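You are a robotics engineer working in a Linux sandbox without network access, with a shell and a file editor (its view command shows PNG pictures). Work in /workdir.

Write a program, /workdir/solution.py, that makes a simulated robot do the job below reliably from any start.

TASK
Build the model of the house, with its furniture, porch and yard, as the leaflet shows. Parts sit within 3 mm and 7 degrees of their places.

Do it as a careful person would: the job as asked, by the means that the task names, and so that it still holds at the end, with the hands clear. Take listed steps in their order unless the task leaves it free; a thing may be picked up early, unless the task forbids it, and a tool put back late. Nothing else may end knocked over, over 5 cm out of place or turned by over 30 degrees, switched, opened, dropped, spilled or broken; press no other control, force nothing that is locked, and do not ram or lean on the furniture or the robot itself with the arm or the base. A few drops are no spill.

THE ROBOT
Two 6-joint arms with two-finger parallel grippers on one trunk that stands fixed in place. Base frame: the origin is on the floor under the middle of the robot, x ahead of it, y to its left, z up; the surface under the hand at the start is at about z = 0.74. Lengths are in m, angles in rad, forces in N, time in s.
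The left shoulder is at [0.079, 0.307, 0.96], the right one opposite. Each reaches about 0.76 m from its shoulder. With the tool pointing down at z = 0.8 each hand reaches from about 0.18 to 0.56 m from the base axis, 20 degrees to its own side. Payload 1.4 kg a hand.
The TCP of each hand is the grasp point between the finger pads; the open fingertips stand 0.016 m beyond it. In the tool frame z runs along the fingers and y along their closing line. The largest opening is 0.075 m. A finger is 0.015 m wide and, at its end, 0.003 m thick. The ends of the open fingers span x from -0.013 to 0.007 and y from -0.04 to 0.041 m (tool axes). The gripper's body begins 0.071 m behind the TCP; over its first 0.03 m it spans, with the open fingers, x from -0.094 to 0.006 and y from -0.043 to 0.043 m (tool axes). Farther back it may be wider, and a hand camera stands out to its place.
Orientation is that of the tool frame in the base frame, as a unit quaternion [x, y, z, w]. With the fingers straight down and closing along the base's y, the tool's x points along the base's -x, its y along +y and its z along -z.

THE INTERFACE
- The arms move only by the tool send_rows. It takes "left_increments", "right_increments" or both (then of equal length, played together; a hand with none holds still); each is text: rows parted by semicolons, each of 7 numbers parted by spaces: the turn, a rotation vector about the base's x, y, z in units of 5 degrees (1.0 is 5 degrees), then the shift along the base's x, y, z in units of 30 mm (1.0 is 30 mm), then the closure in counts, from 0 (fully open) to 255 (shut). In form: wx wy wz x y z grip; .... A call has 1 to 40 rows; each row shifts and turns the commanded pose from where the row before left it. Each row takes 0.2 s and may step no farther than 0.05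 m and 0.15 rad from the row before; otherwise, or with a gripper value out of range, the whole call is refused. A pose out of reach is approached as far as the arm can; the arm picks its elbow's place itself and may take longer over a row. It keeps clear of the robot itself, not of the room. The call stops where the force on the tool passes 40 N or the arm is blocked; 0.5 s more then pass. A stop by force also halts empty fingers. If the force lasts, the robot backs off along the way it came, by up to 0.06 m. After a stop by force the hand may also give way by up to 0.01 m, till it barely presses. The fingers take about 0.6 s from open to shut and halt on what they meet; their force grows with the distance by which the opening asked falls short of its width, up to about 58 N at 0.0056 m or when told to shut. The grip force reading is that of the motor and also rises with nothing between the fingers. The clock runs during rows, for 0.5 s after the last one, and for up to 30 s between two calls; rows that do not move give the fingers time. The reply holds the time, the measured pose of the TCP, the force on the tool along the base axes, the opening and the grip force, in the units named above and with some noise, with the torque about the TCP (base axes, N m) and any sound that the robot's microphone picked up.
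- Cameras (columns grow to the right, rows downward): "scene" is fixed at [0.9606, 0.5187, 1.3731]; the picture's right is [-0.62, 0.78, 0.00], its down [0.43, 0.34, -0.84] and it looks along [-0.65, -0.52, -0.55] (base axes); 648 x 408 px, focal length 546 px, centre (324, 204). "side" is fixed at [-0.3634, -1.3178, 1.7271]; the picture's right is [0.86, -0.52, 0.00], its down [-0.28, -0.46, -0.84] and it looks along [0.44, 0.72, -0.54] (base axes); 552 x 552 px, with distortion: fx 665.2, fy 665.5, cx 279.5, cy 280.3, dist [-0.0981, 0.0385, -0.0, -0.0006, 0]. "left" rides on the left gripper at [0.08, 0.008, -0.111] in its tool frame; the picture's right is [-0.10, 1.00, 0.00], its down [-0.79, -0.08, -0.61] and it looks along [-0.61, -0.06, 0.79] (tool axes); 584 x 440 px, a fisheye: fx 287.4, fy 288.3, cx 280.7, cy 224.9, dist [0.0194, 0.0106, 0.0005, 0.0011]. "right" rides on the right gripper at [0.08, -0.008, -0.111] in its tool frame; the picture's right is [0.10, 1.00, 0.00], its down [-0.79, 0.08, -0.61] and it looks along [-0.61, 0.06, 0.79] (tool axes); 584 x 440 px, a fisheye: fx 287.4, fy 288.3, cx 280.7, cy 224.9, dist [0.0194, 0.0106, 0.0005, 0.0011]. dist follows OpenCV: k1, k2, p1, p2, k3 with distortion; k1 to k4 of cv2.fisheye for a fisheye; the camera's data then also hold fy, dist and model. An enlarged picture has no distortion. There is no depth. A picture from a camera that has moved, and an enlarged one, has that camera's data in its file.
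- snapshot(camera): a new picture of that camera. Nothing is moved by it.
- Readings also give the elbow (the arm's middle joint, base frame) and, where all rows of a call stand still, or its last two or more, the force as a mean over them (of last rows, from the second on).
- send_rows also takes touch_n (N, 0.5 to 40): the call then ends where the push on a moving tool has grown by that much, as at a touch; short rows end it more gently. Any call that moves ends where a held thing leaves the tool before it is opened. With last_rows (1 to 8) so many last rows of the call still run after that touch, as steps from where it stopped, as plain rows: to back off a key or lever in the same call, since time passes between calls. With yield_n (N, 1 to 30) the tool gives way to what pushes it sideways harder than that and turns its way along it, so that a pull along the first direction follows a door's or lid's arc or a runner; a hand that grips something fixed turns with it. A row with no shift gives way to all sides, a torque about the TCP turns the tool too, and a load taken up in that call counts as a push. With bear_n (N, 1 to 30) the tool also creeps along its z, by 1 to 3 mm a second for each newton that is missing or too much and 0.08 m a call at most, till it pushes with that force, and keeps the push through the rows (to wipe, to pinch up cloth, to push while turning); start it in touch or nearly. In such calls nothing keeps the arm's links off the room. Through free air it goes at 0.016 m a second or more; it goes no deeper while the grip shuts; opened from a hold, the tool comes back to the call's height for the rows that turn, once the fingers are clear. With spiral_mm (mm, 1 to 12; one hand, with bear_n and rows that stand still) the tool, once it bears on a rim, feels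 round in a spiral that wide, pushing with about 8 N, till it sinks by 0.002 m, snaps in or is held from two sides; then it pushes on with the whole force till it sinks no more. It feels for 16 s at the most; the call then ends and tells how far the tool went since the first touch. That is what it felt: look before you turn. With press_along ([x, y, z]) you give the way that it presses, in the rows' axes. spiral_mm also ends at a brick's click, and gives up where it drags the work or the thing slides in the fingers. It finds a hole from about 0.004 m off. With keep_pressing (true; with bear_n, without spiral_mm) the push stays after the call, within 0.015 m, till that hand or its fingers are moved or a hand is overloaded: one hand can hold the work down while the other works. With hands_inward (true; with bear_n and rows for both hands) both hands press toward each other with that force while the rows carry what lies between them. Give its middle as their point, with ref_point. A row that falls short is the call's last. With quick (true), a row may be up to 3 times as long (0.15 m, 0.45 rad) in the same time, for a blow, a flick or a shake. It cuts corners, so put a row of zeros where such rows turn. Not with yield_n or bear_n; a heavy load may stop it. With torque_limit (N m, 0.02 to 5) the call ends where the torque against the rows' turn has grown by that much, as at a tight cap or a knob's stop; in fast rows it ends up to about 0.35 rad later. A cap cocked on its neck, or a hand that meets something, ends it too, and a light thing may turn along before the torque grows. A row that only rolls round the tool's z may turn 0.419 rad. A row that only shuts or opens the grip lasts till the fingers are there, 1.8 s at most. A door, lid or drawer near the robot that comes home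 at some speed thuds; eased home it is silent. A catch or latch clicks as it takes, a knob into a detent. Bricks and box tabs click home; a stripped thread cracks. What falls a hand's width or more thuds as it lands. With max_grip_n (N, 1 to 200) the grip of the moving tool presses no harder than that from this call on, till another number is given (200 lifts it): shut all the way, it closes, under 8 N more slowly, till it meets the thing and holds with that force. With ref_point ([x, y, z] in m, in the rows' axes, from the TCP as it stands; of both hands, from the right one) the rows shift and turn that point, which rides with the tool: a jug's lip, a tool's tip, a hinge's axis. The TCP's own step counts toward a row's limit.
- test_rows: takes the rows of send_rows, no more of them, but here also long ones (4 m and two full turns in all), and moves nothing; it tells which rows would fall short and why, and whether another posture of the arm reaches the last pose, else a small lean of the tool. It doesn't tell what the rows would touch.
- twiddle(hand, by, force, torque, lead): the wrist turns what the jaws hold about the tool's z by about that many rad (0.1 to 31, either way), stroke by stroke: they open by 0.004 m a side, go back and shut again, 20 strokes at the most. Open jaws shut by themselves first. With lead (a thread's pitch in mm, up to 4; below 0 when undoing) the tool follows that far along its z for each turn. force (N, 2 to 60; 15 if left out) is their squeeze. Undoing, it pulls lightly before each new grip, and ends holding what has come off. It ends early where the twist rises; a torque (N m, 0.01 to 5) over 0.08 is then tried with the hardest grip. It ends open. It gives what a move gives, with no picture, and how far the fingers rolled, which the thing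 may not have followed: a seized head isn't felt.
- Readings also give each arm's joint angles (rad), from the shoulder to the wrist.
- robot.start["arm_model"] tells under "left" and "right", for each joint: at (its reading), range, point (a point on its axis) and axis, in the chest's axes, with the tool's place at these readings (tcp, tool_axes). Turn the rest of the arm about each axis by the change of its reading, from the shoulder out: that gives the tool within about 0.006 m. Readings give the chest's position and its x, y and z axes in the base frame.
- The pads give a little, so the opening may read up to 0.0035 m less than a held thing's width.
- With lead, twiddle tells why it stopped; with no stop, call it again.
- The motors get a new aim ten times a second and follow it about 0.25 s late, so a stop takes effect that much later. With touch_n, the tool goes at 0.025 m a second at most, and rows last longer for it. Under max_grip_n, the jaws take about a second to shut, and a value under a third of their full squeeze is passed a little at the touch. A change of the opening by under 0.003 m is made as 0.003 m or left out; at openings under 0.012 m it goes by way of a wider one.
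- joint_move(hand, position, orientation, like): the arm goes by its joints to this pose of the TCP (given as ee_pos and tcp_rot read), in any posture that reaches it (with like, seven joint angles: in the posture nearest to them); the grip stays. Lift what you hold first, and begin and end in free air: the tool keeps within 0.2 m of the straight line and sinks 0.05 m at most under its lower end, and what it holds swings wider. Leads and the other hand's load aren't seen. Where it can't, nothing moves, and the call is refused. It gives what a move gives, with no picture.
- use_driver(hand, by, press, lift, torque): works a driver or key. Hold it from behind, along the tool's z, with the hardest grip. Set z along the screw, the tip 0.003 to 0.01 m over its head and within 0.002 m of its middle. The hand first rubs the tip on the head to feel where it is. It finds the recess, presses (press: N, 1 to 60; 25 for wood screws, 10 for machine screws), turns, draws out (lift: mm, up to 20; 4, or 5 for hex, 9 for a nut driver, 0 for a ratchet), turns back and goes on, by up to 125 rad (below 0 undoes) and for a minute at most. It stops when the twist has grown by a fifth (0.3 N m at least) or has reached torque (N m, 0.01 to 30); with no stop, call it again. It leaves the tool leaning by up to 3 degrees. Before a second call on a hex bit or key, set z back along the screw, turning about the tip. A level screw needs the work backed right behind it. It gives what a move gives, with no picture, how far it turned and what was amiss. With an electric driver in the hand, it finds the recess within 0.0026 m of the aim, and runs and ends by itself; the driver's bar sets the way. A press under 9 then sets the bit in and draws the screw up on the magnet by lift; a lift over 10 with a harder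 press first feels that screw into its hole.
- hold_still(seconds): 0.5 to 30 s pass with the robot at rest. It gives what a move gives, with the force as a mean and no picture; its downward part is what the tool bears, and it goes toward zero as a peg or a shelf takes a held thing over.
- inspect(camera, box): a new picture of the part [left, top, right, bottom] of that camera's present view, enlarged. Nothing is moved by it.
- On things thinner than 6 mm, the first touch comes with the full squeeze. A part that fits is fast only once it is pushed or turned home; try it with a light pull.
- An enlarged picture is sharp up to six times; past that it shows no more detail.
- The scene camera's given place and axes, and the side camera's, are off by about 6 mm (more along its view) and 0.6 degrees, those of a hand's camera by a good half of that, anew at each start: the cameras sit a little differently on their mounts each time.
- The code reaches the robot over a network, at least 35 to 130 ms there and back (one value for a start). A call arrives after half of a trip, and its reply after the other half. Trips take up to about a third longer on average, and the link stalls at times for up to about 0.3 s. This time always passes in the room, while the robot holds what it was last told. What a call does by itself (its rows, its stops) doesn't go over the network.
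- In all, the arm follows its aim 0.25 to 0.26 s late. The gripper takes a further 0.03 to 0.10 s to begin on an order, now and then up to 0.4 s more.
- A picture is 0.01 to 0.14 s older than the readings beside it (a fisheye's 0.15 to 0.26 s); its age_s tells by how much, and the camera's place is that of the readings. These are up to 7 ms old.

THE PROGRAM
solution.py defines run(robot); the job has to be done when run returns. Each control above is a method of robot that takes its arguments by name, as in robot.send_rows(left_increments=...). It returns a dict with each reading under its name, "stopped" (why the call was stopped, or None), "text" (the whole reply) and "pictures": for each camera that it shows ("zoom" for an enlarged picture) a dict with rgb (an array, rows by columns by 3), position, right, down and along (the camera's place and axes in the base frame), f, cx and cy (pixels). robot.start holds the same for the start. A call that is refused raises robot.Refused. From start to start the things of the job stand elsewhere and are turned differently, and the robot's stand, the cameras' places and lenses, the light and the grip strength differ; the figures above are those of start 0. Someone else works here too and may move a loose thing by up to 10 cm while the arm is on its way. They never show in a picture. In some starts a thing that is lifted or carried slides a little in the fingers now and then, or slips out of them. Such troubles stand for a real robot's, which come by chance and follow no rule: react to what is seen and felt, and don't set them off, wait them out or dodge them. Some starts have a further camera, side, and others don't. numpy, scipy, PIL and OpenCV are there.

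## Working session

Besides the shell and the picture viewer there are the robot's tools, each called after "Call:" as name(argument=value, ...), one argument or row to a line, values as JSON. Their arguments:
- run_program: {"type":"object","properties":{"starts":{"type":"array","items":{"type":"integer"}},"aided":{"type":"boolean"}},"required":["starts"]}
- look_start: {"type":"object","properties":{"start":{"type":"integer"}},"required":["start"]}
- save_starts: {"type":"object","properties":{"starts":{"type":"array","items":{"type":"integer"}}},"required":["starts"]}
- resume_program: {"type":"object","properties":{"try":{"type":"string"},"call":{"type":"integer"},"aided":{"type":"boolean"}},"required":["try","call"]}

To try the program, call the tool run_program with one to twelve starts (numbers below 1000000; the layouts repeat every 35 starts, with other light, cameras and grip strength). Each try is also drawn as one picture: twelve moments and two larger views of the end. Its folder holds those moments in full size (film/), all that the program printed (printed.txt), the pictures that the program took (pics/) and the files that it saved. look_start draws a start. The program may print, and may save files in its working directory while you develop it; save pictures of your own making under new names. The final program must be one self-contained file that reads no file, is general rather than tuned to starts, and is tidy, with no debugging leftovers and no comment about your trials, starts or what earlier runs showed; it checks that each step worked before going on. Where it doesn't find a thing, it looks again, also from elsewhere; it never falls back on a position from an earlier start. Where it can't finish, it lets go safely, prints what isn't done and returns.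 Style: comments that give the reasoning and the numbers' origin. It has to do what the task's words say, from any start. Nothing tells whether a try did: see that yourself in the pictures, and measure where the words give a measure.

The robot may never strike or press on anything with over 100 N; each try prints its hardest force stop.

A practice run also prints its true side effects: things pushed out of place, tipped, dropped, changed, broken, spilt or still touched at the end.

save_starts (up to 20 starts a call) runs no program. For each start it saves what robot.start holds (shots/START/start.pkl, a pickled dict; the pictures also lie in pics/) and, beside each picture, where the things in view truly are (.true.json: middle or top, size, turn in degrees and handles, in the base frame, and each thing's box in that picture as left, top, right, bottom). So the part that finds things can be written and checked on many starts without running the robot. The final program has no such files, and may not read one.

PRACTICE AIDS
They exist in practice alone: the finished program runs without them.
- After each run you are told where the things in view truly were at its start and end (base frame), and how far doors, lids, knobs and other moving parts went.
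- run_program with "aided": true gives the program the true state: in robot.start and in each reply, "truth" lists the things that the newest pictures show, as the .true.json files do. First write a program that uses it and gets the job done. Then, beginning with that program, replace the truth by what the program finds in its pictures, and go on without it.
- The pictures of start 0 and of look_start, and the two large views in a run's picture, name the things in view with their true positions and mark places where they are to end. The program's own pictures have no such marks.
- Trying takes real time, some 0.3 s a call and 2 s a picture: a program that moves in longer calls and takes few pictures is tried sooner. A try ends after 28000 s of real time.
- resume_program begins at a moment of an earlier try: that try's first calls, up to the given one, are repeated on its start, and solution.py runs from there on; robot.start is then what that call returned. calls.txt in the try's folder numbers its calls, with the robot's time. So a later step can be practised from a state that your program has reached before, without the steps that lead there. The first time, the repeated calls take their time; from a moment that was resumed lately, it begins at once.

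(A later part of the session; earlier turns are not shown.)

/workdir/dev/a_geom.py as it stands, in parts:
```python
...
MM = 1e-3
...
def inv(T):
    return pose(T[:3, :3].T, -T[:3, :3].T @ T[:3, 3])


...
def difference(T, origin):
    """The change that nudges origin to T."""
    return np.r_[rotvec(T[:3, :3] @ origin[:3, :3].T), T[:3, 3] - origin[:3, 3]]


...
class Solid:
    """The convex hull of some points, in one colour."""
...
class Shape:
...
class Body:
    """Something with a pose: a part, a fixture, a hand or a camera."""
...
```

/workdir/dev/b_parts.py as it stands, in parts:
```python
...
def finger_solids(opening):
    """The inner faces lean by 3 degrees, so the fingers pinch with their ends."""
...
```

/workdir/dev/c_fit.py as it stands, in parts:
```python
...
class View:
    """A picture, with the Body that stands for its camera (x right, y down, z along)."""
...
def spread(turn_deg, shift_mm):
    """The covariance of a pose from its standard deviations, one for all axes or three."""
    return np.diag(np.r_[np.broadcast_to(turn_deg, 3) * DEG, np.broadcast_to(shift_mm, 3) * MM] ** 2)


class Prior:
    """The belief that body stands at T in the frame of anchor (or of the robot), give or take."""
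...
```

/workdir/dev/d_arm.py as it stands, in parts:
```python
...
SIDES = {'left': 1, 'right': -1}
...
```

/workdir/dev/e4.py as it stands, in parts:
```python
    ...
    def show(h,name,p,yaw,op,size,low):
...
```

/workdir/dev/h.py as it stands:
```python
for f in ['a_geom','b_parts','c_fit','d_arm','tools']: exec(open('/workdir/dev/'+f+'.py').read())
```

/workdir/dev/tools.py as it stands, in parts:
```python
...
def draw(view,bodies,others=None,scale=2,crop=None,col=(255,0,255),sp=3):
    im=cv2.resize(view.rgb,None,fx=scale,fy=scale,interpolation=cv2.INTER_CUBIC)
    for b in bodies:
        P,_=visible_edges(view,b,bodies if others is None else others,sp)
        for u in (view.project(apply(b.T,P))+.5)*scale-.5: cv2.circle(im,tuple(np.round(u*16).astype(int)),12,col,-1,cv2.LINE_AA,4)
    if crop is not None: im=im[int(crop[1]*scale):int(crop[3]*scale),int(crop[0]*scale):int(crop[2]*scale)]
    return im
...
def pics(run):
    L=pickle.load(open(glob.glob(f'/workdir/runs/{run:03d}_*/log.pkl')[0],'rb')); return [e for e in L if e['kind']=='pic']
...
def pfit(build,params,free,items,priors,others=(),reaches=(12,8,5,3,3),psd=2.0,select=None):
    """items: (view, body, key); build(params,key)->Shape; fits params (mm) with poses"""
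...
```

Call:
run_program(
  starts=[1],
)

```text
start 1: the program ran to its end; ended at 1114 s after 430 calls; force stops 1, the hardest at 40 N; side effects: none; picture: runs/009_start1/film.png
truly, at the start (base frame, m): model lawn base middle [0.345, -0.05, 0.76], turned -90.0 degrees; brick doorway wall middle [0.245, 0.2, 0.788], turned -90.0 degrees; long brick wall middle [0.335, 0.2, 0.788], turned -90.0 degrees; short brick wall middle [0.44, 0.135, 0.788], turned 0.0 degrees; short brick wall middle [0.44, 0.225, 0.788], turned 0.0 degrees; long blue wall middle [0.2, 0.2, 0.788], turned -90.0 degrees; long blue wall middle [0.29, 0.2, 0.788], turned -90.0 degrees; short blue wall middle [0.44, 0.18, 0.788], turned 0.0 degrees; short blue wall middle [0.44, 0.27, 0.788], turned 0.0 degrees; tiny dining table middle [0.239, 0.363, 0.764], turned -140.0 degrees; tiny sofa middle [0.326, 0.317, 0.764], turned -44.0 degrees; tiny bed middle [0.409, 0.365, 0.764], turned 16.0 degrees; porch column middle [0.47, -0.44, 0.785], turned -90.0 degrees; porch column middle [0.26, -0.44, 0.785], turned -90.0 degrees; porch roof middle [0.511, 0.358, 0.761], turned -127.0 degrees; model tree middle [0.369, -0.461, 0.782], turned -140.0 degrees
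truly, at the end (base frame, m): model lawn base middle [0.345, -0.05, 0.76], turned -90.0 degrees; brick doorway wall middle [0.245, 0.201, 0.788], turned -90.0 degrees; long brick wall middle [0.361, 0.2, 0.778], turned -90.0 degrees; short brick wall middle [0.44, 0.128, 0.796], turned 0.0 degrees; short brick wall middle [0.44, 0.225, 0.788], turned 0.0 degrees; long blue wall middle [0.2, 0.2, 0.788], turned -90.0 degrees; long blue wall middle [0.319, 0.199, 0.771], turned -90.0 degrees; short blue wall middle [0.44, 0.18, 0.788], turned 0.0 degrees; short blue wall middle [0.44, 0.253, 0.786], turned 0.0 degrees; tiny dining table middle [0.243, 0.353, 0.764], turned -140.0 degrees; tiny sofa middle [0.324, 0.316, 0.764], turned -45.0 degrees; tiny bed middle [0.408, 0.363, 0.764], turned 16.0 degrees; porch column middle [0.47, -0.44, 0.785], turned -90.0 degrees; porch column middle [0.26, -0.44, 0.785], turned -90.0 degrees; porch roof middle [0.515, 0.355, 0.761], turned -128.0 degrees; model tree middle [0.369, -0.461, 0.782], turned -140.0 degrees
] F [-1.3, -0.3, 0.5] op 0.0298 0.0 None []
sign shut right t 860.5 err [-3.2  2.  -0. ] [0.9 0.9 0.4] F [-0.4, -0.1, 1.2] op 0.0044 24.3 None []
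sign pull right t 862.4 err [-1.3 -1.2 -2.2] [0.1 0.4 0.1] F [-1.2, 1.9, 0.2] op 0.0044 24.8 None []
sign back right t 916.4 err [ 1.5 -0.5  8.6] [ 0.8 -0.5  0.5] F [-1.5, 0.5, 13.2] op 0.0042 22.7 None []
resync right
resync right
  pic right pot_pre (358, 0.84) [-0.03  0.03  0.05  0.34 -0.2   0.  ]
pot at right t 932.5 err [ 0.9 -0.9  1.8] [-0.6 -0.4 -0.1] F [0.4, 0.2, -0.2] op 0.0402 0.1 None []
pot shut right t 934.6 err [ 0.4 -0.3  0.4] [-0.4 -0.5 -0.1] F [-0.2, -0.4, 2.1] op 0.0148 20.9 None []
pot pull right t 936.6 err [-1.  -0.3 -2.4] [-0.3 -0.2 -0.1] F [0.4, 0.1, -1.4] op 0.0148 20.0 None []
pot back right t 984.7 err [0.4 0.3 0.8] [-0.2 -0.5  0.3] F [-0.4, -0.1, 0.9] op 0.0148 20.9 None []
  pic right floor_pre (454, 0.77) [0.01 0.06 0.05 0.28 0.25 0.46]
resync right
floor at right t 996.9 err [ 0.4 -1.  60.6] [-0.2 -0.3 -0.1] F [0.7, -1.1, 0.9] op 0.0498 0.0 None ["right hand out of reach, approached as far as the arm can: row 1 (row 1: the arm would meet the robot's body; short by 0.012 m and 0.0 rad)"]
resync right
floor shut right t 997.6 err [ 0.5 -1.9 60.1] [-0.2 -0.3 -0.1] F [2.5, 1.7, -0.9] op 0.0364 0.0 None ["right hand out of reach, approached as far as the arm can: row 1 (row 1: the arm would meet the robot's body; short by 0.013 m and 0.0 rad)"]
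resync right
floor pull right t 998.4 err [ 0.9 -0.7 39.4] [-0.5 -0.4  0.1] F [0.7, -0.9, -0.8] op 0.0218 0.1 None ["right hand out of reach, approached as far as the arm can: row 1 (row 1: the arm would meet the robot's body; short by 0.003 m and 0.0 rad)"]
resync right
resync right
floor back right t 1044.6 err [ 0.4  0.2 52. ] [0.5 0.1 0.2] F [-0.3, -0.6, 0.4] op 0.0 42.4 None ["right hand out of reach, approached as far as the arm can: row 1 (row 1: the arm would meet the robot's body; short by 0.004 m and 0.0 rad)"]
resync right
resync right
  pic right roof_pre (273, 0.84) [ 0.01  0.09  0.05 -0.49 -0.06  0.55]
roof at right t 1057.5 err [1.4 0.4 2.7] [-0.  -0.5 -0.2] F [-0.1, 0.7, 1.5] op 0.0504 0.1 None []
roof shut right t 1059.6 err [ 0.8 -1.3 -0.4] [-0.2 -0.5 -0.2] F [1.9, 0.7, 1.0] op 0.0238 21.9 None []
roof pull right t 1061.8 err [ 0.1 -0.4 -6.3] [-0.2 -0.  -0. ] F [0.2, -0.1, -1.6] op 0.0238 22.2 None []
resync right
resync right
roof back right t 1110.1 err [ 1.5 -0.7  0.6] [ 0.1 -0.3  0. ] F [0.4, 1.3, -1.1] op 0.0238 22.0 None []
```

```bash
cd /workdir/dev; grep -v "pic \|resync" ../runs/009_start1/printed.txt | cut -c1-150 | head -64; cat > t12.py <<'E'
exec(open('h.py').read())
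E=pics(9); G=lambda t:[e for e in E if e['tag']==t]
def br(im): return (255*(im/255)**.75).astype(np.uint8)
ims=[]
for n in sys.argv[1:]:
    for k in ('own','0','1','2','3'):
        g=G(n+'_'+k); ims.append(cv2.resize(br(g[0]['p']['rgb']),None,fx=.55,fy=.55,interpolation=cv2.INTER_AREA) if g else np.zeros((9,9,3),np.uint8))
show(ims,5)
E
python3 t12.py sofa table bed porch
```

```text
mount right [-1.21 -1.36 -0.83 -0.88 -2.71  2.11] [0.39, 0.46]
mount left [ 1.01 -1.02  0.91 -0.29  0.62  0.74] [0.39, 0.44]
sofa at left t 99.9 err [ 1.3 -0.3  1.2] [-0.3 -0.2  0.1] F [0.5, -0.2, 0.2] op 0.05 0.0 None []
sofa shut left t 102.0 err [ 0.3  0.1 -0.3] [-0.1  0.1  0.1] F [-0.1, 0.6, 0.8] op 0.0234 21.7 None []
sofa pull left t 104.2 err [-1.2 -0.3 -2.9] [ 0.   0.5 -0. ] F [0.2, -0.4, -1.7] op 0.0234 21.8 None []
sofa back left t 152.0 err [ 0.7 -0.6  1.6] [-0.3 -0.2 -0.1] F [1.0, 0.7, 0.0] op 0.0234 22.0 None []
table at left t 168.3 err [-5.6  8.6  9.7] [ 2.1  1.9 -0.2] F [-2.8, 3.7, 27.3] op 0.0516 6.4 None []
table shut left t 169.3 err [-7.1  6.6  7.2] [ 1.9  2.4 -0.1] F [-3.4, 4.1, 35.1] op 0.0512 21.0 None ["left hand out of reach, approached as far as t
table pull left t 171.2 err [-4.4  6.  -9.2] [2.1 0.9 0. ] F [-2.8, 6.4, 25.0] op 0.0508 21.7 None []
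table back left t 223.8 err [ 2.3  0.4 15.5] [-0.2 -0.6 -0.2] F [-2.8, -1.2, 19.3] op 0.0 43.6 None []
bed at left t 241.5 err [0.3 1.9 4.4] [-0.1 -0.9  0.2] F [-0.3, 0.4, 0.7] op 0.0504 0.2 None []
bed shut left t 243.5 err [-0.4  1.5  2.6] [-0.3 -0.2  0.2] F [-1.5, -0.4, 0.6] op 0.0272 20.5 None []
bed pull left t 245.6 err [-2.8  1.3 -3. ] [-0.3  0.3  0.2] F [0.4, 0.2, -1.2] op 0.0272 21.4 None []
bed back left t 294.4 err [0.3 0.2 3.8] [-0.7 -0.8 -0.1] F [0.1, 0.8, -0.2] op 0.0272 20.8 None []
UNREACHABLE  [-0.17911094  0.90106163  0.58307727  1.5627695   1.59529748  0.69793358]
porch at left t 309.6 err [1.5 0.5 6. ] [ 0.4 -0.6 -0.2] F [0.2, 0.3, 1.4] op 0.0552 0.0 None []
porch shut left t 311.8 err [0.1 0.  2.5] [ 0.4 -0.2 -0.1] F [4.4, 1.0, 0.7] op 0.0296 22.9 None []
porch pull left t 313.9 err [-1.8 -0.3 -3.3] [0.2 0.1 0.1] F [-0.1, -0.3, 0.1] op 0.0296 22.9 None []
porch back left t 369.5 err [ 0.9 -1.   4.7] [ 0.2 -0.4 -0.2] F [-1.1, -1.3, -0.6] op 0.0296 23.1 None []
UNREACHABLE  [-0.17898889  0.90290738  0.5829843   1.56265437  1.59511448  0.69815427]
door at left t 385.6 err [ 0.5 -0.3  3.5] [-0.4 -0.3  0.3] F [-0.4, 0.6, -0.6] op 0.0296 0.1 None []
door shut left t 387.7 err [0.7 0.2 2.5] [-0.5 -0.3  0.4] F [-3.3, 1.2, 0.6] op 0.0052 36.9 None []
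door pull left t 389.9 err [-0.7  1.  -0.8] [-0.2  0.1  0.2] F [0.7, -0.7, -1.2] op 0.0056 23.8 None []
door back left t 436.9 err [-0.2 -1.8  8.2] [-0.7 -0.2 -0. ] F [0.4, 1.3, 7.5] op 0.0056 24.2 None []
brick at left t 450.3 err [ 0.  -0.3  3.9] [-0.1 -0.5  0.3] F [-0.8, -0.8, 0.9] op 0.0296 0.1 None []
brick shut left t 452.1 err [-0.4  0.5  2.4] [ 0.  -0.7  0.3] F [0.1, -0.5, -0.7] op 0.0 43.5 None []
brick pull left t 454.2 err [-0.7  0.8 -0.1] [ 0.2 -0.3  0.3] F [-0.5, -1.1, -1.3] op 0.0 43.7 None []
brick back left t 500.8 err [-1.1 -1.2  4.5] [-0.2 -0.4 -0. ] F [-0.7, 0.0, 0.3] op 0.0 44.0 None []
blue at left t 513.2 err [18.3 -3.8  5.6] [-0.2 -4.3 -0.3] F [2.4, 2.3, 5.8] op 0.0296 0.0 None []
blue shut left t 514.1 err [ 7.1 -5.6 -3. ] [-1.2 -1.2 -0.4] F [5.9, -0.6, 6.4] op 0.0116 0.0 None []
blue pull left t 516.2 err [-30.9  13.  -11.6] [2.4 7.2 0.3] F [1.2, 0.5, 0.2] op 0.0054 23.1 None []
blue back left t 563.2 err [-3.5 -4.   3.5] [-1.1  0.6  0.2] F [0.3, 0.3, 2.5] op 0.0054 23.6 None []
sbrick at left t 580.7 err [-2.6 -3.1  3.4] [-0.9 -0.9  0.3] F [-0.7, 0.2, 0.6] op 0.0304 0.1 None []
sbrick shut left t 583.2 err [-3.3  0.   1.1] [ 0.  -1.   0.2] F [0.5, -0.1, 0.3] op 0.0054 23.9 None []
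sbrick pull left t 585.4 err [-4.2 -0.4 -6.2] [ 0.2 -0.5  0.2] F [0.7, 0.4, -0.9] op 0.0054 24.3 None []
sbrick back left t 635.4 err [-2.7 -3.2  7.2] [-1.1 -1.   0.6] F [1.6, -1.0, 2.7] op 0.0054 24.0 None []
sblue at left t 648.7 err [1.6 0.5 5.8] [ 0.2 -0.9 -0.1] F [-0.2, 0.0, -0.2] op 0.0304 0.0 None []
sblue shut left t 650.8 err [1.4 0.2 2.6] [-0.  -0.6  0. ] F [0.9, 0.3, 1.1] op 0.0 22.8 None []
sblue pull left t 653.0 err [-0.1  0.2 -1. ] [-0.  -0.2  0.1] F [1.1, -0.1, -1.5] op 0.0 23.3 None []
sblue back left t 700.8 err [ 1.7 -1.3  4.8] [-0.6 -0.7 -0.2] F [-0.3, -0.1, 0.4] op 0.0 23.5 None []
column at right t 719.9 err [0.7 0.5 1. ] [ 0.4  0.2 -0. ] F [-0.9, 0.1, 0.8] op 0.035 0.0 None []
column shut right t 722.0 err [-0.3 -0.  -0.6] [ 0.3  0.6 -0.1] F [-1.4, 0.4, -0.1] op 0.0092 35.7 None []
column pull right t 724.0 err [-0.2  0.3 -3.2] [ 0.3  0.7 -0.1] F [0.1, -0.2, -0.3] op 0.0092 36.0 None []
column back right t 772.9 err [ 0.7 -0.1  0.8] [0.3 0.5 0.1] F [-0.2, 0.6, 1.1] op 0.009 35.5 None []
tree at right t 787.9 err [ 0.5 -1.   2. ] [0.1 0.  0.1] F [-0.1, 0.3, 0.4] op 0.05 0.0 None []
tree shut right t 790.0 err [ 0.4 -0.6 -0.2] [0.3 0.3 0.1] F [1.4, -0.6, -1.0] op 0.0252 22.3 None []
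tree pull right t 792.0 err [-1.5  0.1 -5.6] [0.4 0.8 0.1] F [-0.4, -0.4, -0.4] op 0.0252 22.5 None []
tree back right t 840.7 err [1.9 0.5 4.6] [0.5 0.1 0.5] F [1.5, -1.1, 1.1] op 0.0248 20.8 None []
sign at right t 857.8 err [ 1.3 -0.4  1.4] [ 0.4 -0.6  0.3] F [-1.3, -0.3, 0.5] op 0.0298 0.0 None []
sign shut right t 860.5 err [-3.2  2.  -0. ] [0.9 0.9 0.4] F [-0.4, -0.1, 1.2] op 0.0044 24.3 None []
sign pull right t 862.4 err [-1.3 -1.2 -2.2] [0.1 0.4 0.1] F [-1.2, 1.9, 0.2] op 0.0044 24.8 None []
sign back right t 916.4 err [ 1.5 -0.5  8.6] [ 0.8 -0.5  0.5] F [-1.5, 0.5, 13.2] op 0.0042 22.7 None []
pot at right t 932.5 err [ 0.9 -0.9  1.8] [-0.6 -0.4 -0.1] F [0.4, 0.2, -0.2] op 0.0402 0.1 None []
pot shut right t 934.6 err [ 0.4 -0.3  0.4] [-0.4 -0.5 -0.1] F [-0.2, -0.4, 2.1] op 0.0148 20.9 None []
pot pull right t 936.6 err [-1.  -0.3 -2.4] [-0.3 -0.2 -0.1] F [0.4, 0.1, -1.4] op 0.0148 20.0 None []
pot back right t 984.7 err [0.4 0.3 0.8] [-0.2 -0.5  0.3] F [-0.4, -0.1, 0.9] op 0.0148 20.9 None []
floor at right t 996.9 err [ 0.4 -1.  60.6] [-0.2 -0.3 -0.1] F [0.7, -1.1, 0.9] op 0.0498 0.0 None ["right hand out of reach, approached as far as the
floor shut right t 997.6 err [ 0.5 -1.9 60.1] [-0.2 -0.3 -0.1] F [2.5, 1.7, -0.9] op 0.0364 0.0 None ["right hand out of reach, approached as far as t
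floor pull right t 998.4 err [ 0.9 -0.7 39.4] [-0.5 -0.4  0.1] F [0.7, -0.9, -0.8] op 0.0218 0.1 None ["right hand out of reach, approached as far as 
floor back right t 1044.6 err [ 0.4  0.2 52. ] [0.5 0.1 0.2] F [-0.3, -0.6, 0.4] op 0.0 42.4 None ["right hand out of reach, approached as far as the 
roof at right t 1057.5 err [1.4 0.4 2.7] [-0.  -0.5 -0.2] F [-0.1, 0.7, 1.5] op 0.0504 0.1 None []
roof shut right t 1059.6 err [ 0.8 -1.3 -0.4] [-0.2 -0.5 -0.2] F [1.9, 0.7, 1.0] op 0.0238 21.9 None []
roof pull right t 1061.8 err [ 0.1 -0.4 -6.3] [-0.2 -0.  -0. ] F [0.2, -0.1, -1.6] op 0.0238 22.2 None []
roof back right t 1110.1 err [ 1.5 -0.7  0.6] [ 0.1 -0.3  0. ] F [0.4, 1.3, -1.1] op 0.0238 22.0 None []
```

View /workdir/v/a.png

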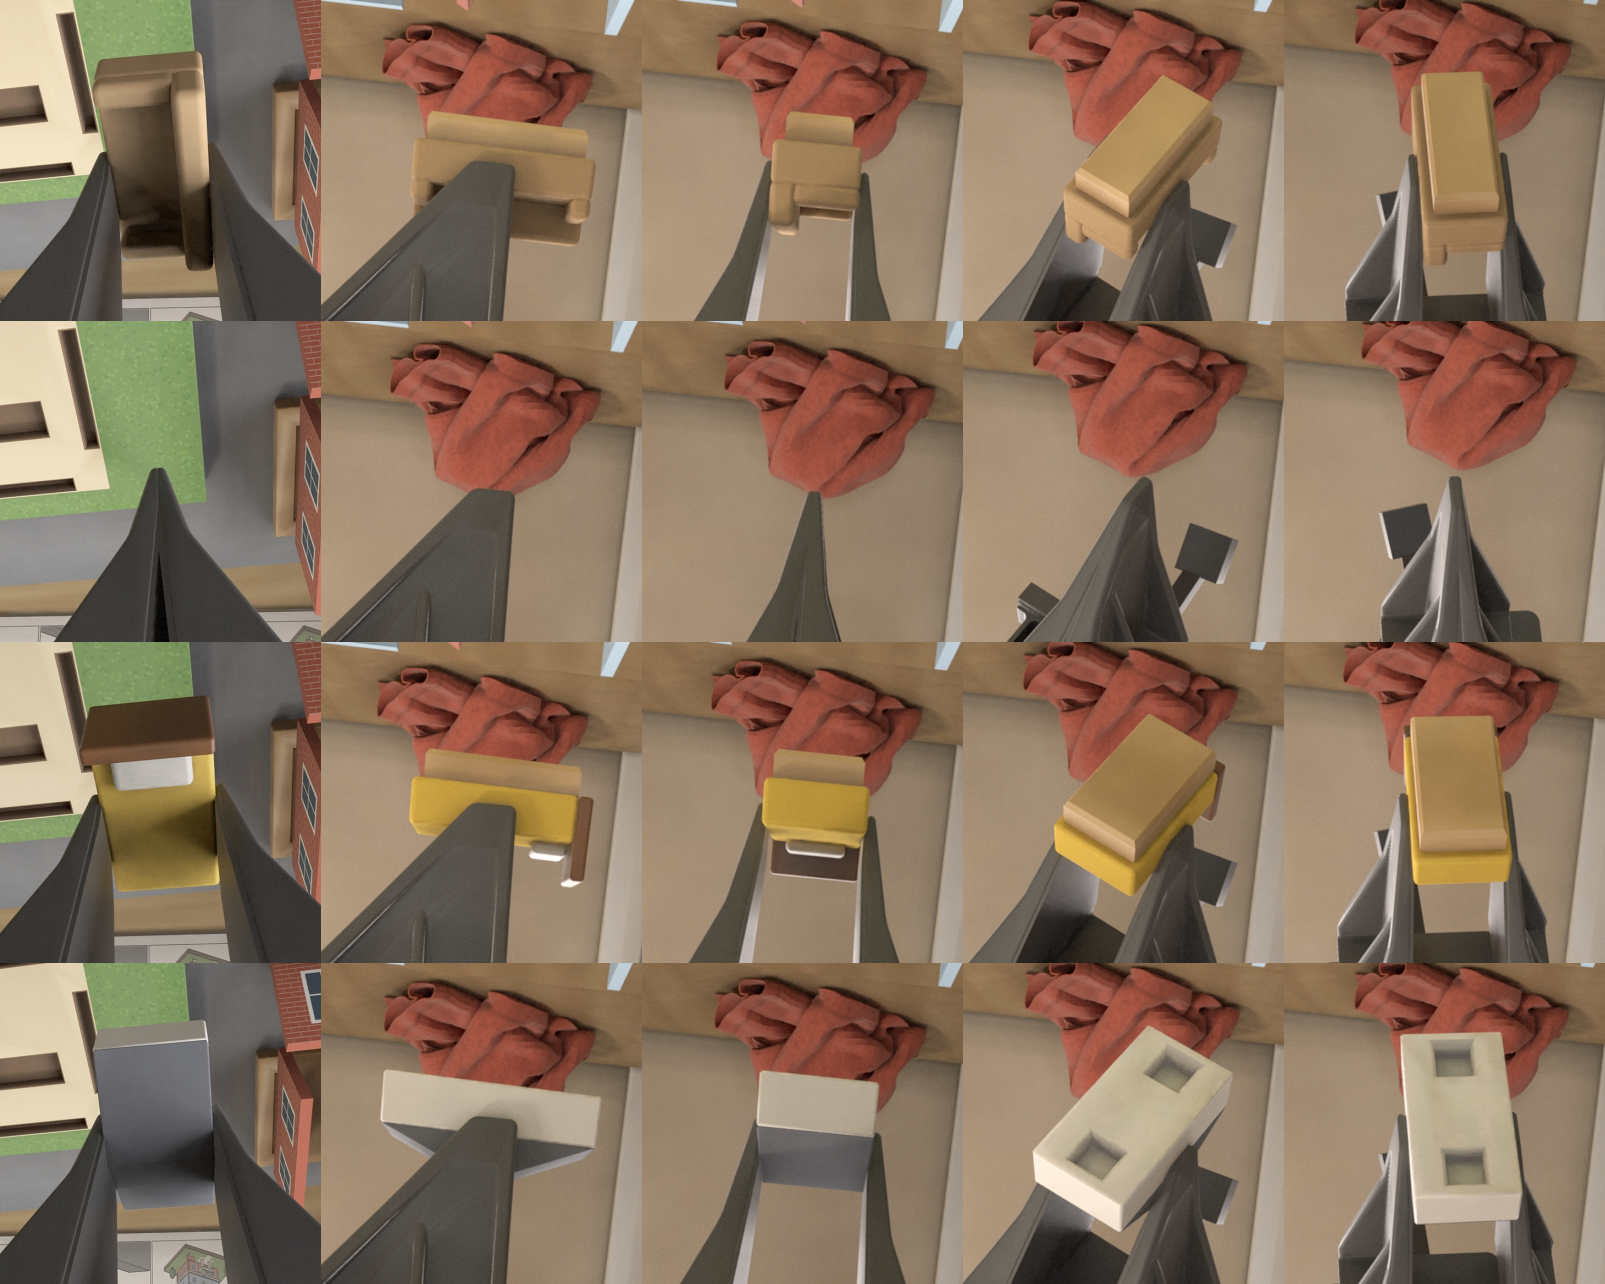

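```bash
cd /workdir/dev; python3 t12.py door blue sbrick roof; cp ../v/a.png ../v/b.png; python3 t12.py column tree sign pot
```

```text
(no output)
```

View /workdir/v/b.png

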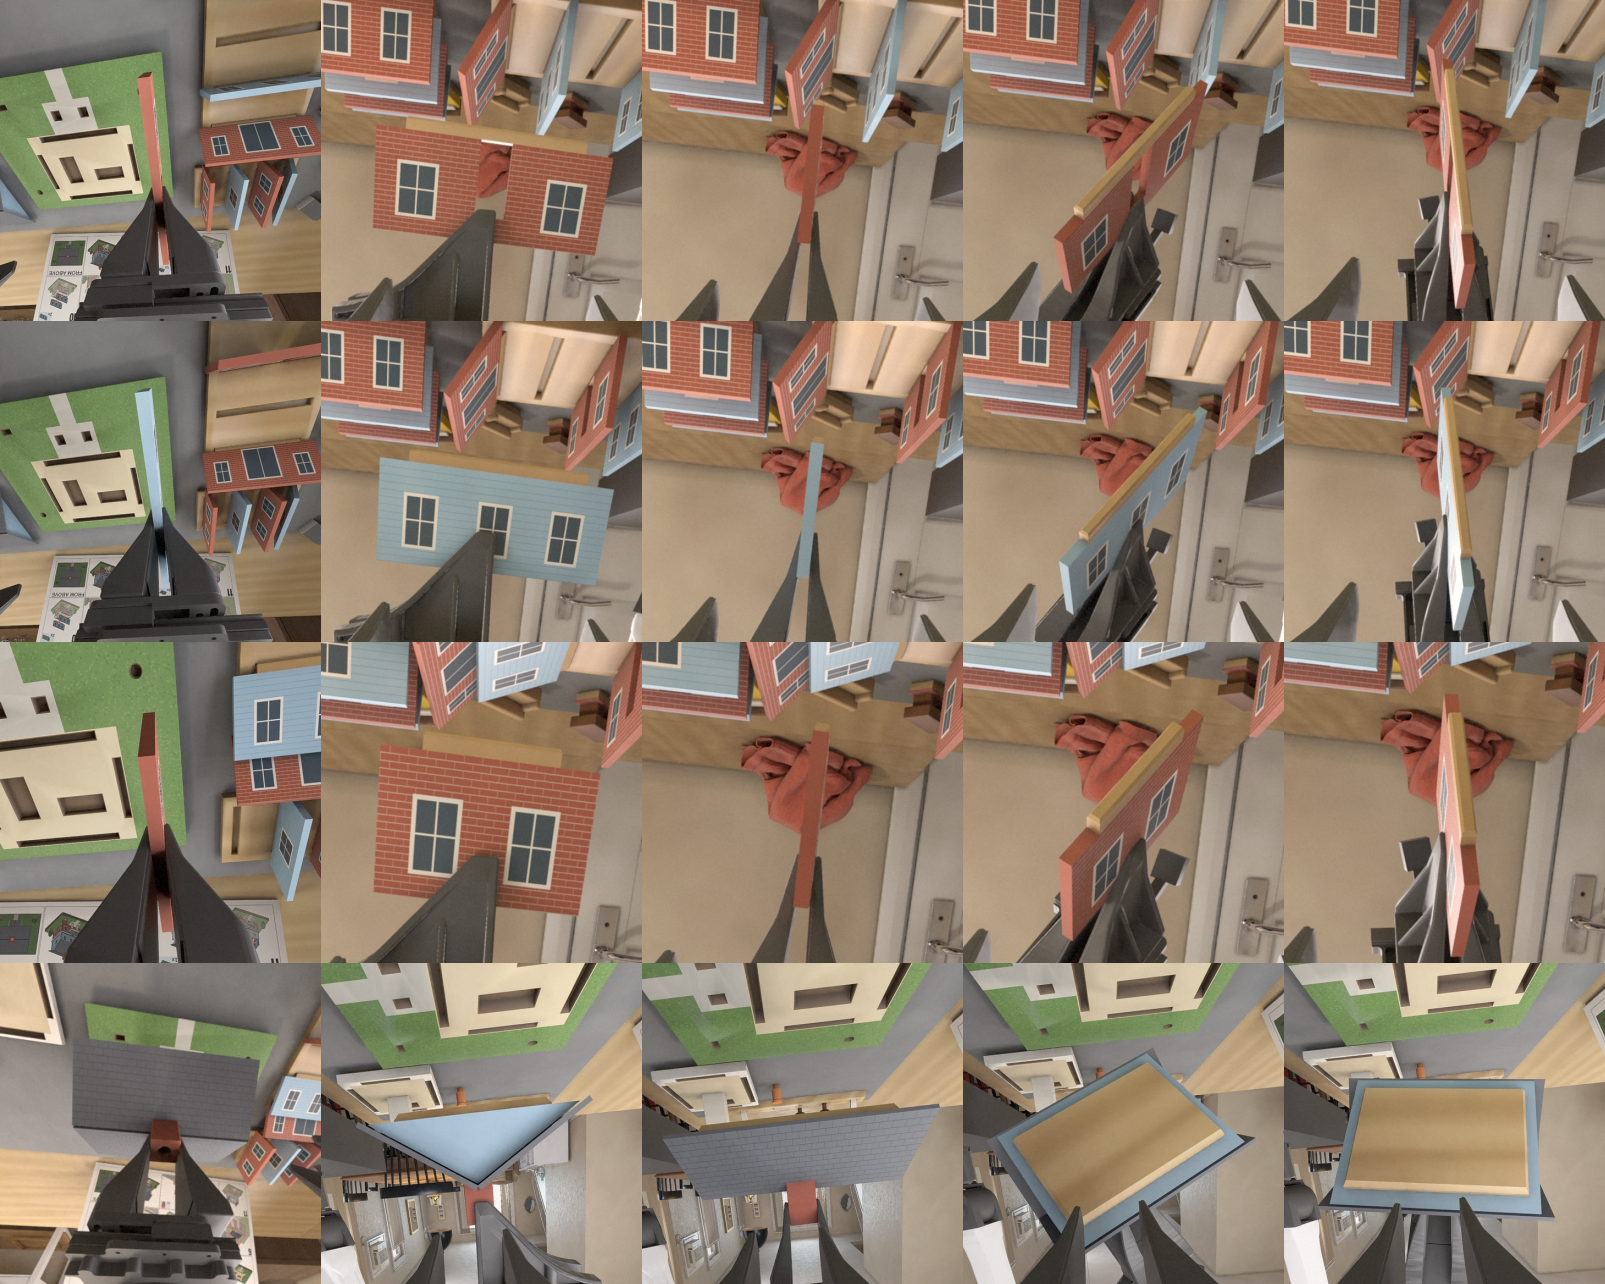

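View /workdir/v/a.png

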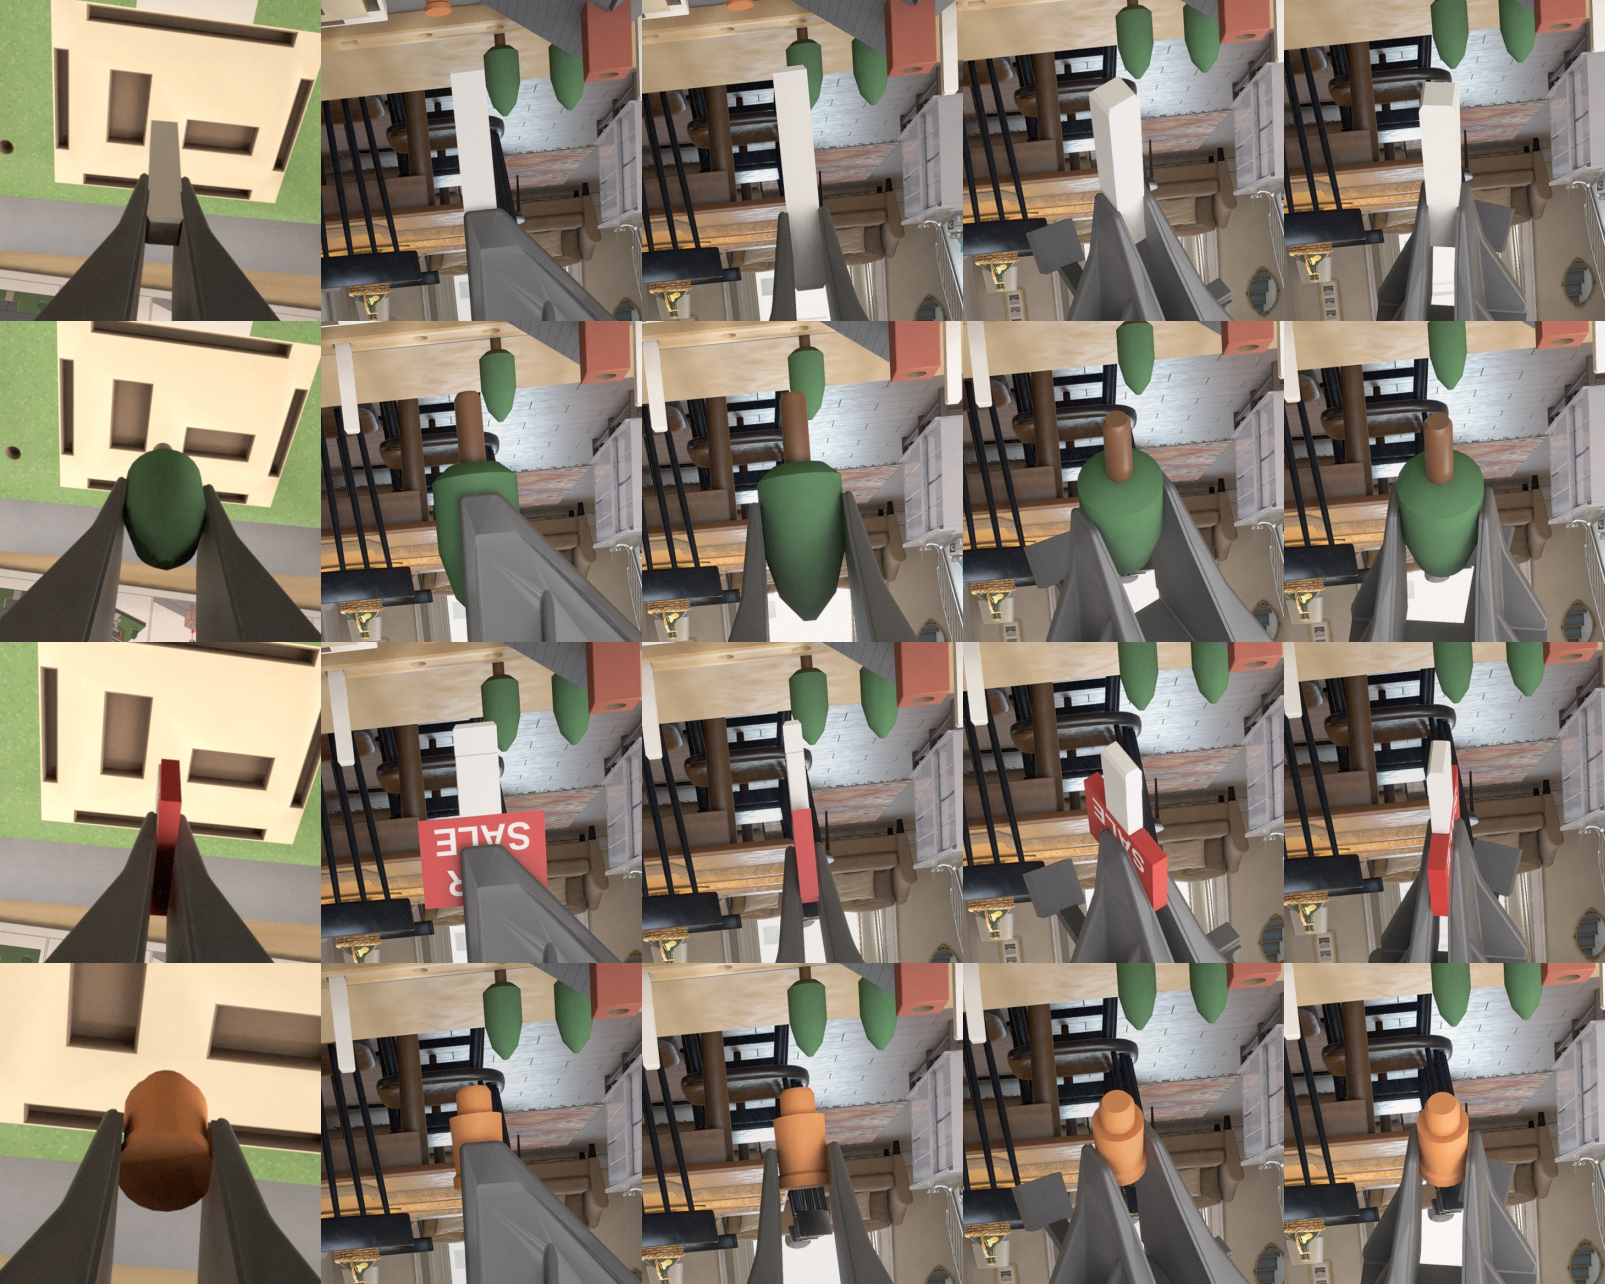

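```bash
cd /workdir/dev; cat > t13.py <<'E'
exec(open('h.py').read())
E=pics(9); G=lambda t:[e for e in E if e['tag']==t]
ims=[G(t)[0]['p']['rgb'] for t in ('brick_prez','brick_0','sblue_prez','sblue_0')]
for e in G('ownz'):
    h=e['cam']; M=E[-1]['mount'][h]
    ims.append(draw(View(e['p'],Body(None,M)),[Body(Shape(finger_solids(e['r'][h+'_opening']/MM)),np.eye(4))],scale=1))
show([cv2.resize(i,None,fx=.7,fy=.7,interpolation=cv2.INTER_AREA) for i in ims],4)
E
python3 t13.py
```

```text
(no output)
```

View /workdir/v/a.png

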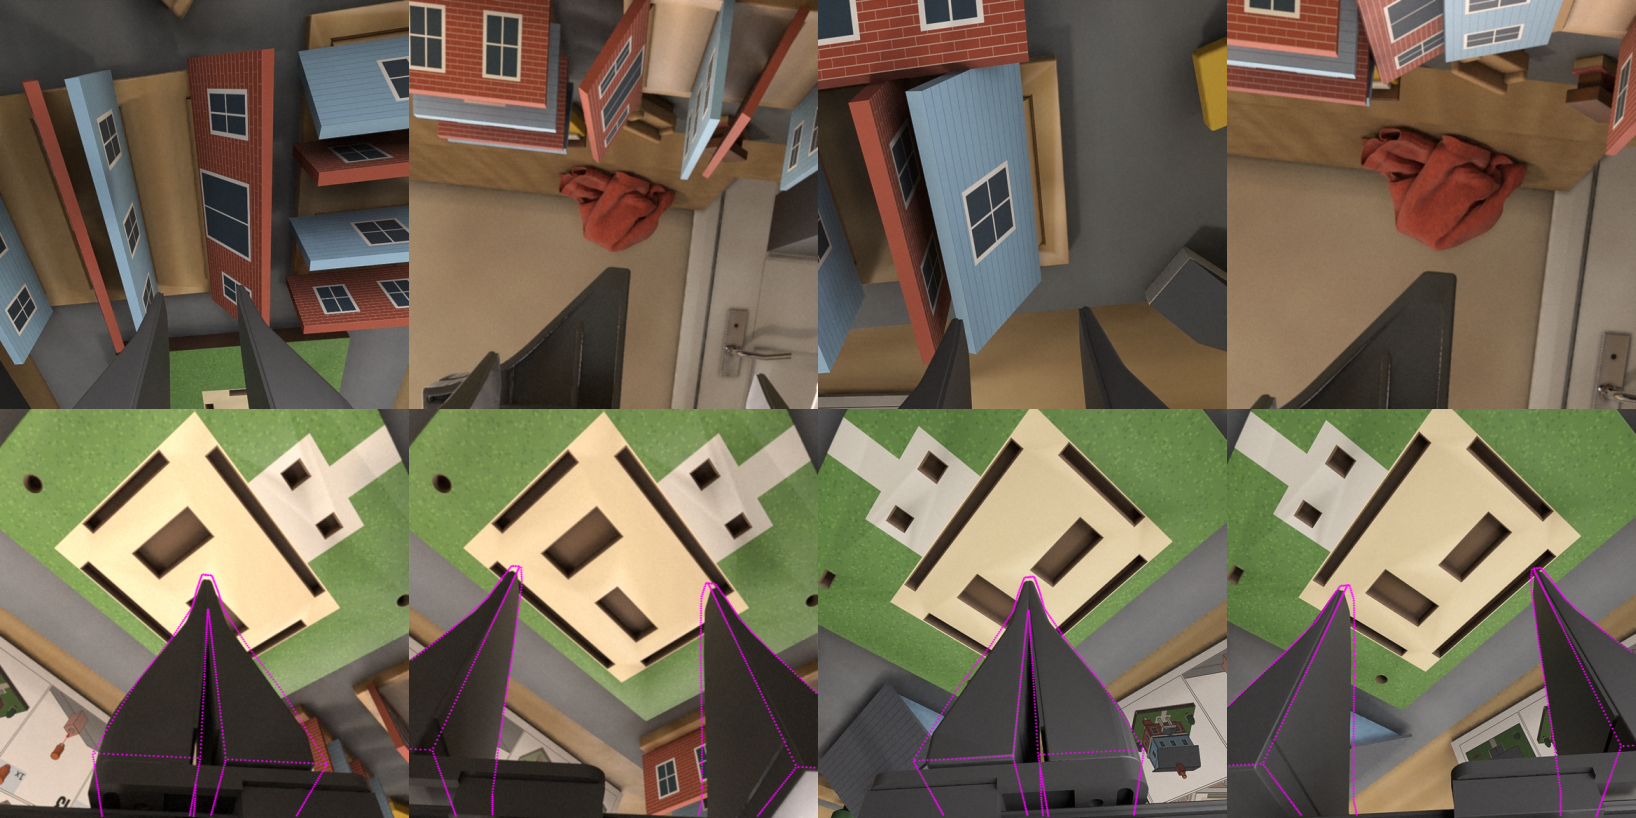

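```bash
cd /workdir/dev
python3 t7.py
```

```text
xf0=-1.72(0.3) xf2=7.14(0.1) i0=-1.12(0.0) i1=2.79(0.0) xb0=6.55(0.5) tf0=-0.81(0.3) tb0=3.63(0.6) xb1=-3.85(0.1) tf1=1.86(0.0) tb1=2.05(0.1) xb2=-14.92(0.1) tf2=3.95(0.0) tb2=3.86(0.0) xb3=-24.76(0.1) tf3=5.40(0.0) tb3=5.30(0.0) xb4=-39.60(0.1) tf4=11.48(0.0) tb4=11.58(0.0) xb5=-55.92(0.2) tf5=18.72(0.0) tb5=19.44(0.0) xb6=-86.67(0.3) tf6=22.48(0.0) tb6=22.29(0.1)
support [0.69, 0.6, 0.68, 0.64, 0.53, 0.63, 0.46, 0.59, 0.65, 0.48, 0.65, 0.5, 0.45, 0.56, 0.69]
left [-0.27  0.32  0.13 -3.33 -2.82  2.73]
right [-0.21  0.46  0.03 -4.86  0.49  4.15]
```

View /workdir/v/a.png

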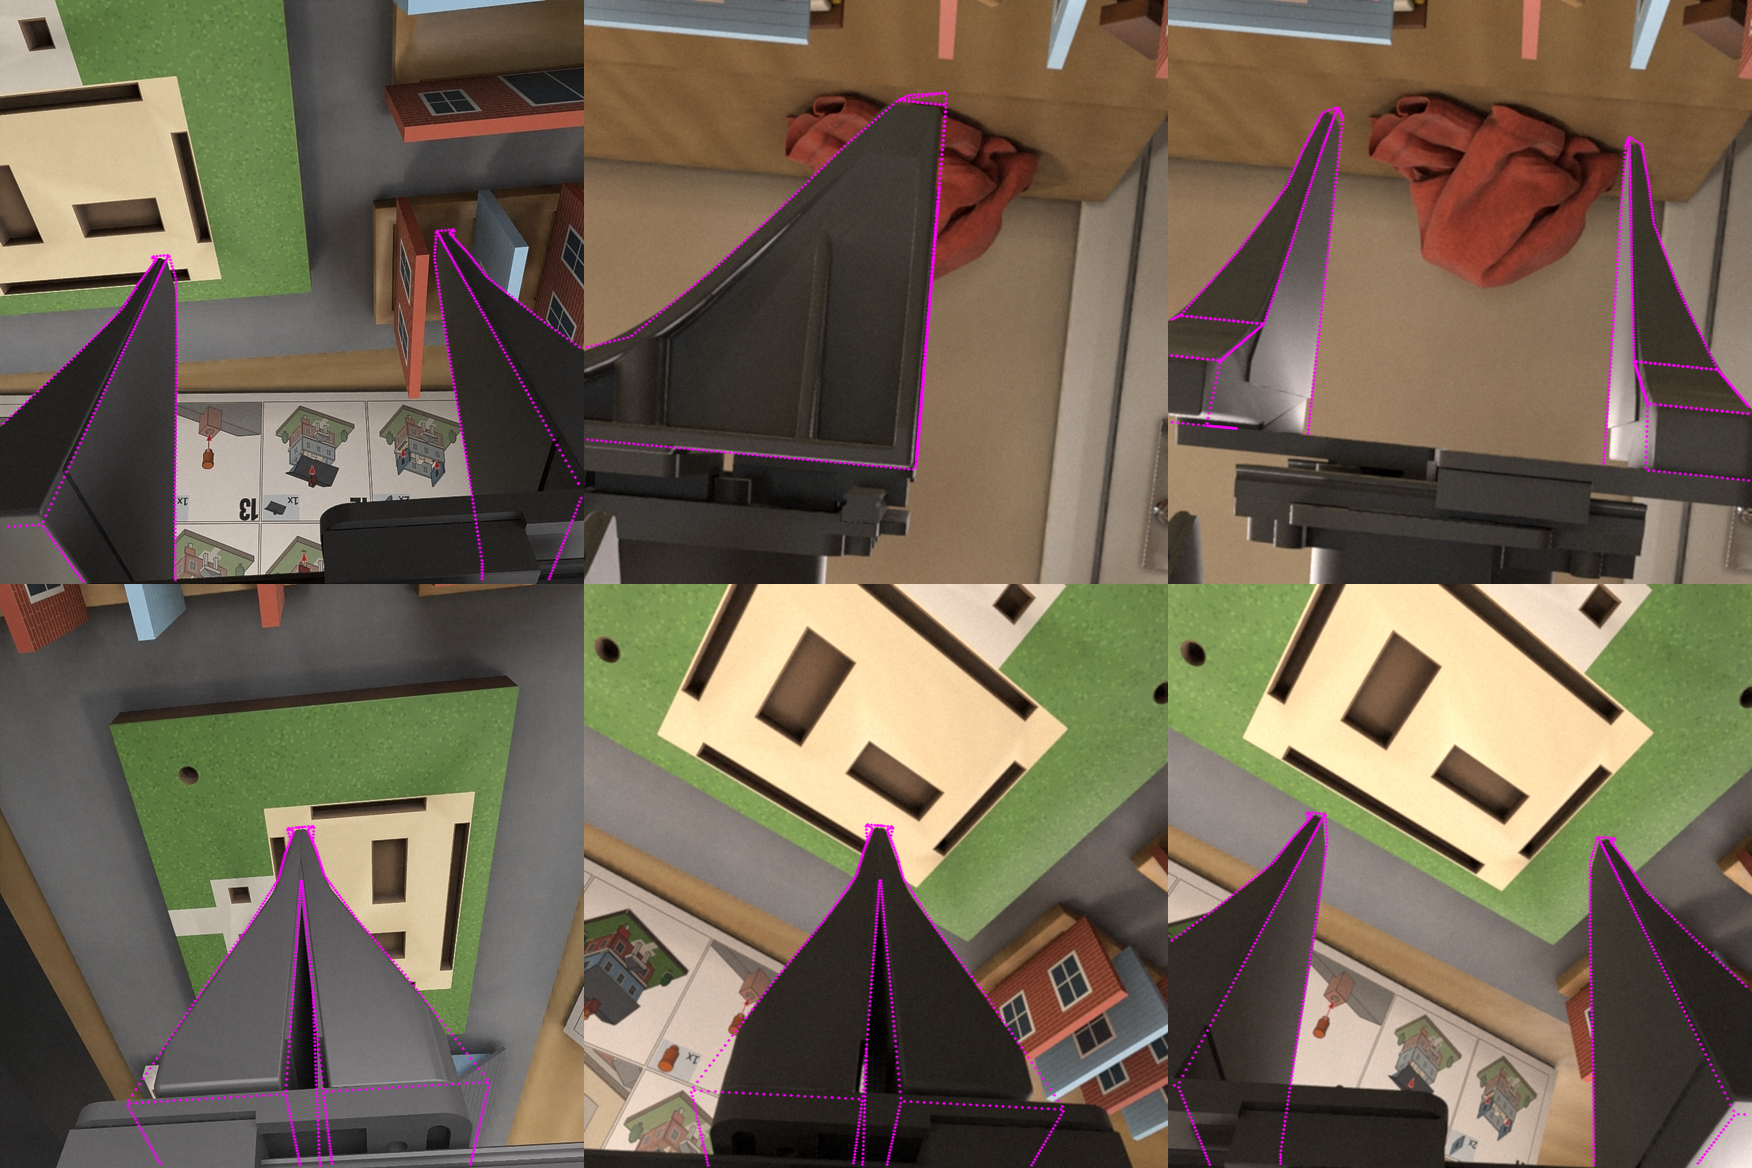

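```bash
cd /workdir/dev; cat > t7.py <<'E'
exec(open('h.py').read())
HS=[-16,-14.5,-4,7,16,25,42,52,60]
P=dict(xf=7,i0=0,i1=3.8,shut=-1.4,xf0=5.5)
for i,(xb,tf) in enumerate([(-2,2.2),(-4.5,3),(-15,5),(-25,6.5),(-32,9),(-41,12.6),(-57,20),(-88,23.5),(-92,24)]): P.update({f'xb{i}':xb,f'tf{i}':tf})
def build(p,op):
    S=[]
    if op==0: op=p['shut']
    for s in (-1,1):
        def sec(i):
            h=HS[i]; t0=p['i0']+(p['i1']-p['i0'])*(h+16)/80; xf=p['xf0'] if i==0 else p['xf']
            return [(x,s*(op/2+t),-h) for x in (xf,p[f'xb{i}']) for t in (t0,p[f'tf{i}'])]
        S+=[Solid(sec(i)+sec(i+1)) for i in range(len(HS)-1)]
    return Shape(S)
E=pics(8); E9=pics(9); items=[];pri=[];hands={}
ref={h:Body(None,E[-1]['mount'][h].copy()) for h in SIDES}   # camera in the tool frame
for h in SIDES: pri.append(Prior(ref[h],ref[h].T,spread(.35,4)))
ref['left'].T[:3,3]+=np.array((-1,-2.8,1))*MM; ref['right'].T[:3,3]+=np.array((-2.5,.5,2.5))*MM
for e in E+E9:
    if e['tag']=='ownz':
        h=e['cam']; op=round(e['r'][h+'_opening']/MM,1); items.append((View(e['p'],ref[h]),Body(None,np.eye(4)),op))
    if e['tag'] in ('gripz','table_0','table_1','table_2','table_3'):
        tool=e['T']['left'][0]@inv(ref['left'].T); cam=Body(None,inv(tool)@e['T']['right'][0]); op=round(e['r']['left_opening']/MM,1)
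        pri.append(Prior(cam,inv(e['T']['left'][0])@e['T']['right'][0],spread(.2,1.0),ref['left'])); items.append((View(e['p'],cam),Body(None,np.eye(4)),op))
free=[k for k in P if k not in ('xf','i0') and not k.endswith('8')]
pfit(build,P,[],items,pri,reaches=(20,12,8),select=lambda p:p[:,2]>-0.045)
pfit(build,P,free,items,pri,reaches=(8,6,4,3,3),select=lambda p:p[:,2]>-0.055,psd=1)
print([k for _,_,k in items])
for h in SIDES: print(h,d6(difference(ref[h].T,E[-1]['mount'][h])))
pickle.dump({h:ref[h].T for h in SIDES},open('mount1.pkl','wb'))
show([draw(v,[b],scale=1)[60:400,100:484] for v,b,k in [items[i] for i in (0,1,3,4,5,6,12,14,-4,-3)]],5)
E
python3 t7.py
```

```text
support [0.63, 0.44, 0.61, 0.46, 0.49, 0.45, 0.37, 0.37, 0.59, 0.27, 0.6, 0.33, 0.35, 0.51, 0.64, 0.33, 0.61, 0.39, 0.62, 0.75, 0.71, 0.58, 0.56]
i1=3.90(0.0) shut=-2.94(0.0) xf0=6.40(0.0) xb0=1.97(0.3) tf0=2.96(0.0) xb1=-5.34(0.0) tf1=3.10(0.0) xb2=-15.04(0.0) tf2=4.97(0.0) xb3=-24.98(0.0) tf3=6.80(0.0) xb4=-33.06(0.0) tf4=9.32(0.0) xb5=-41.08(0.1) tf5=13.28(0.0) xb6=-56.96(0.1) tf6=20.37(0.0) xb7=-86.32(0.2) tf7=24.50(0.0)
support [0.66, 0.52, 0.65, 0.57, 0.54, 0.61, 0.46, 0.57, 0.63, 0.37, 0.63, 0.49, 0.46, 0.56, 0.67, 0.46, 0.64, 0.44, 0.66, 0.7, 0.82, 0.78, 0.78]
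[75.0, 75.0, 75.0, 75.0, 37.0, 37.0, 0.0, 0.0, 75.0, 75.0, 75.0, 75.0, 0.0, 37.0, 75.0, 0.0, 75.0, 0.0, 75.0, 0.0, 0.0, 0.0, 0.0]
left [-0.26  0.24  0.08 -1.01 -2.71  0.39]
right [-0.1   0.31  0.25 -2.14  0.83  1.47]
```

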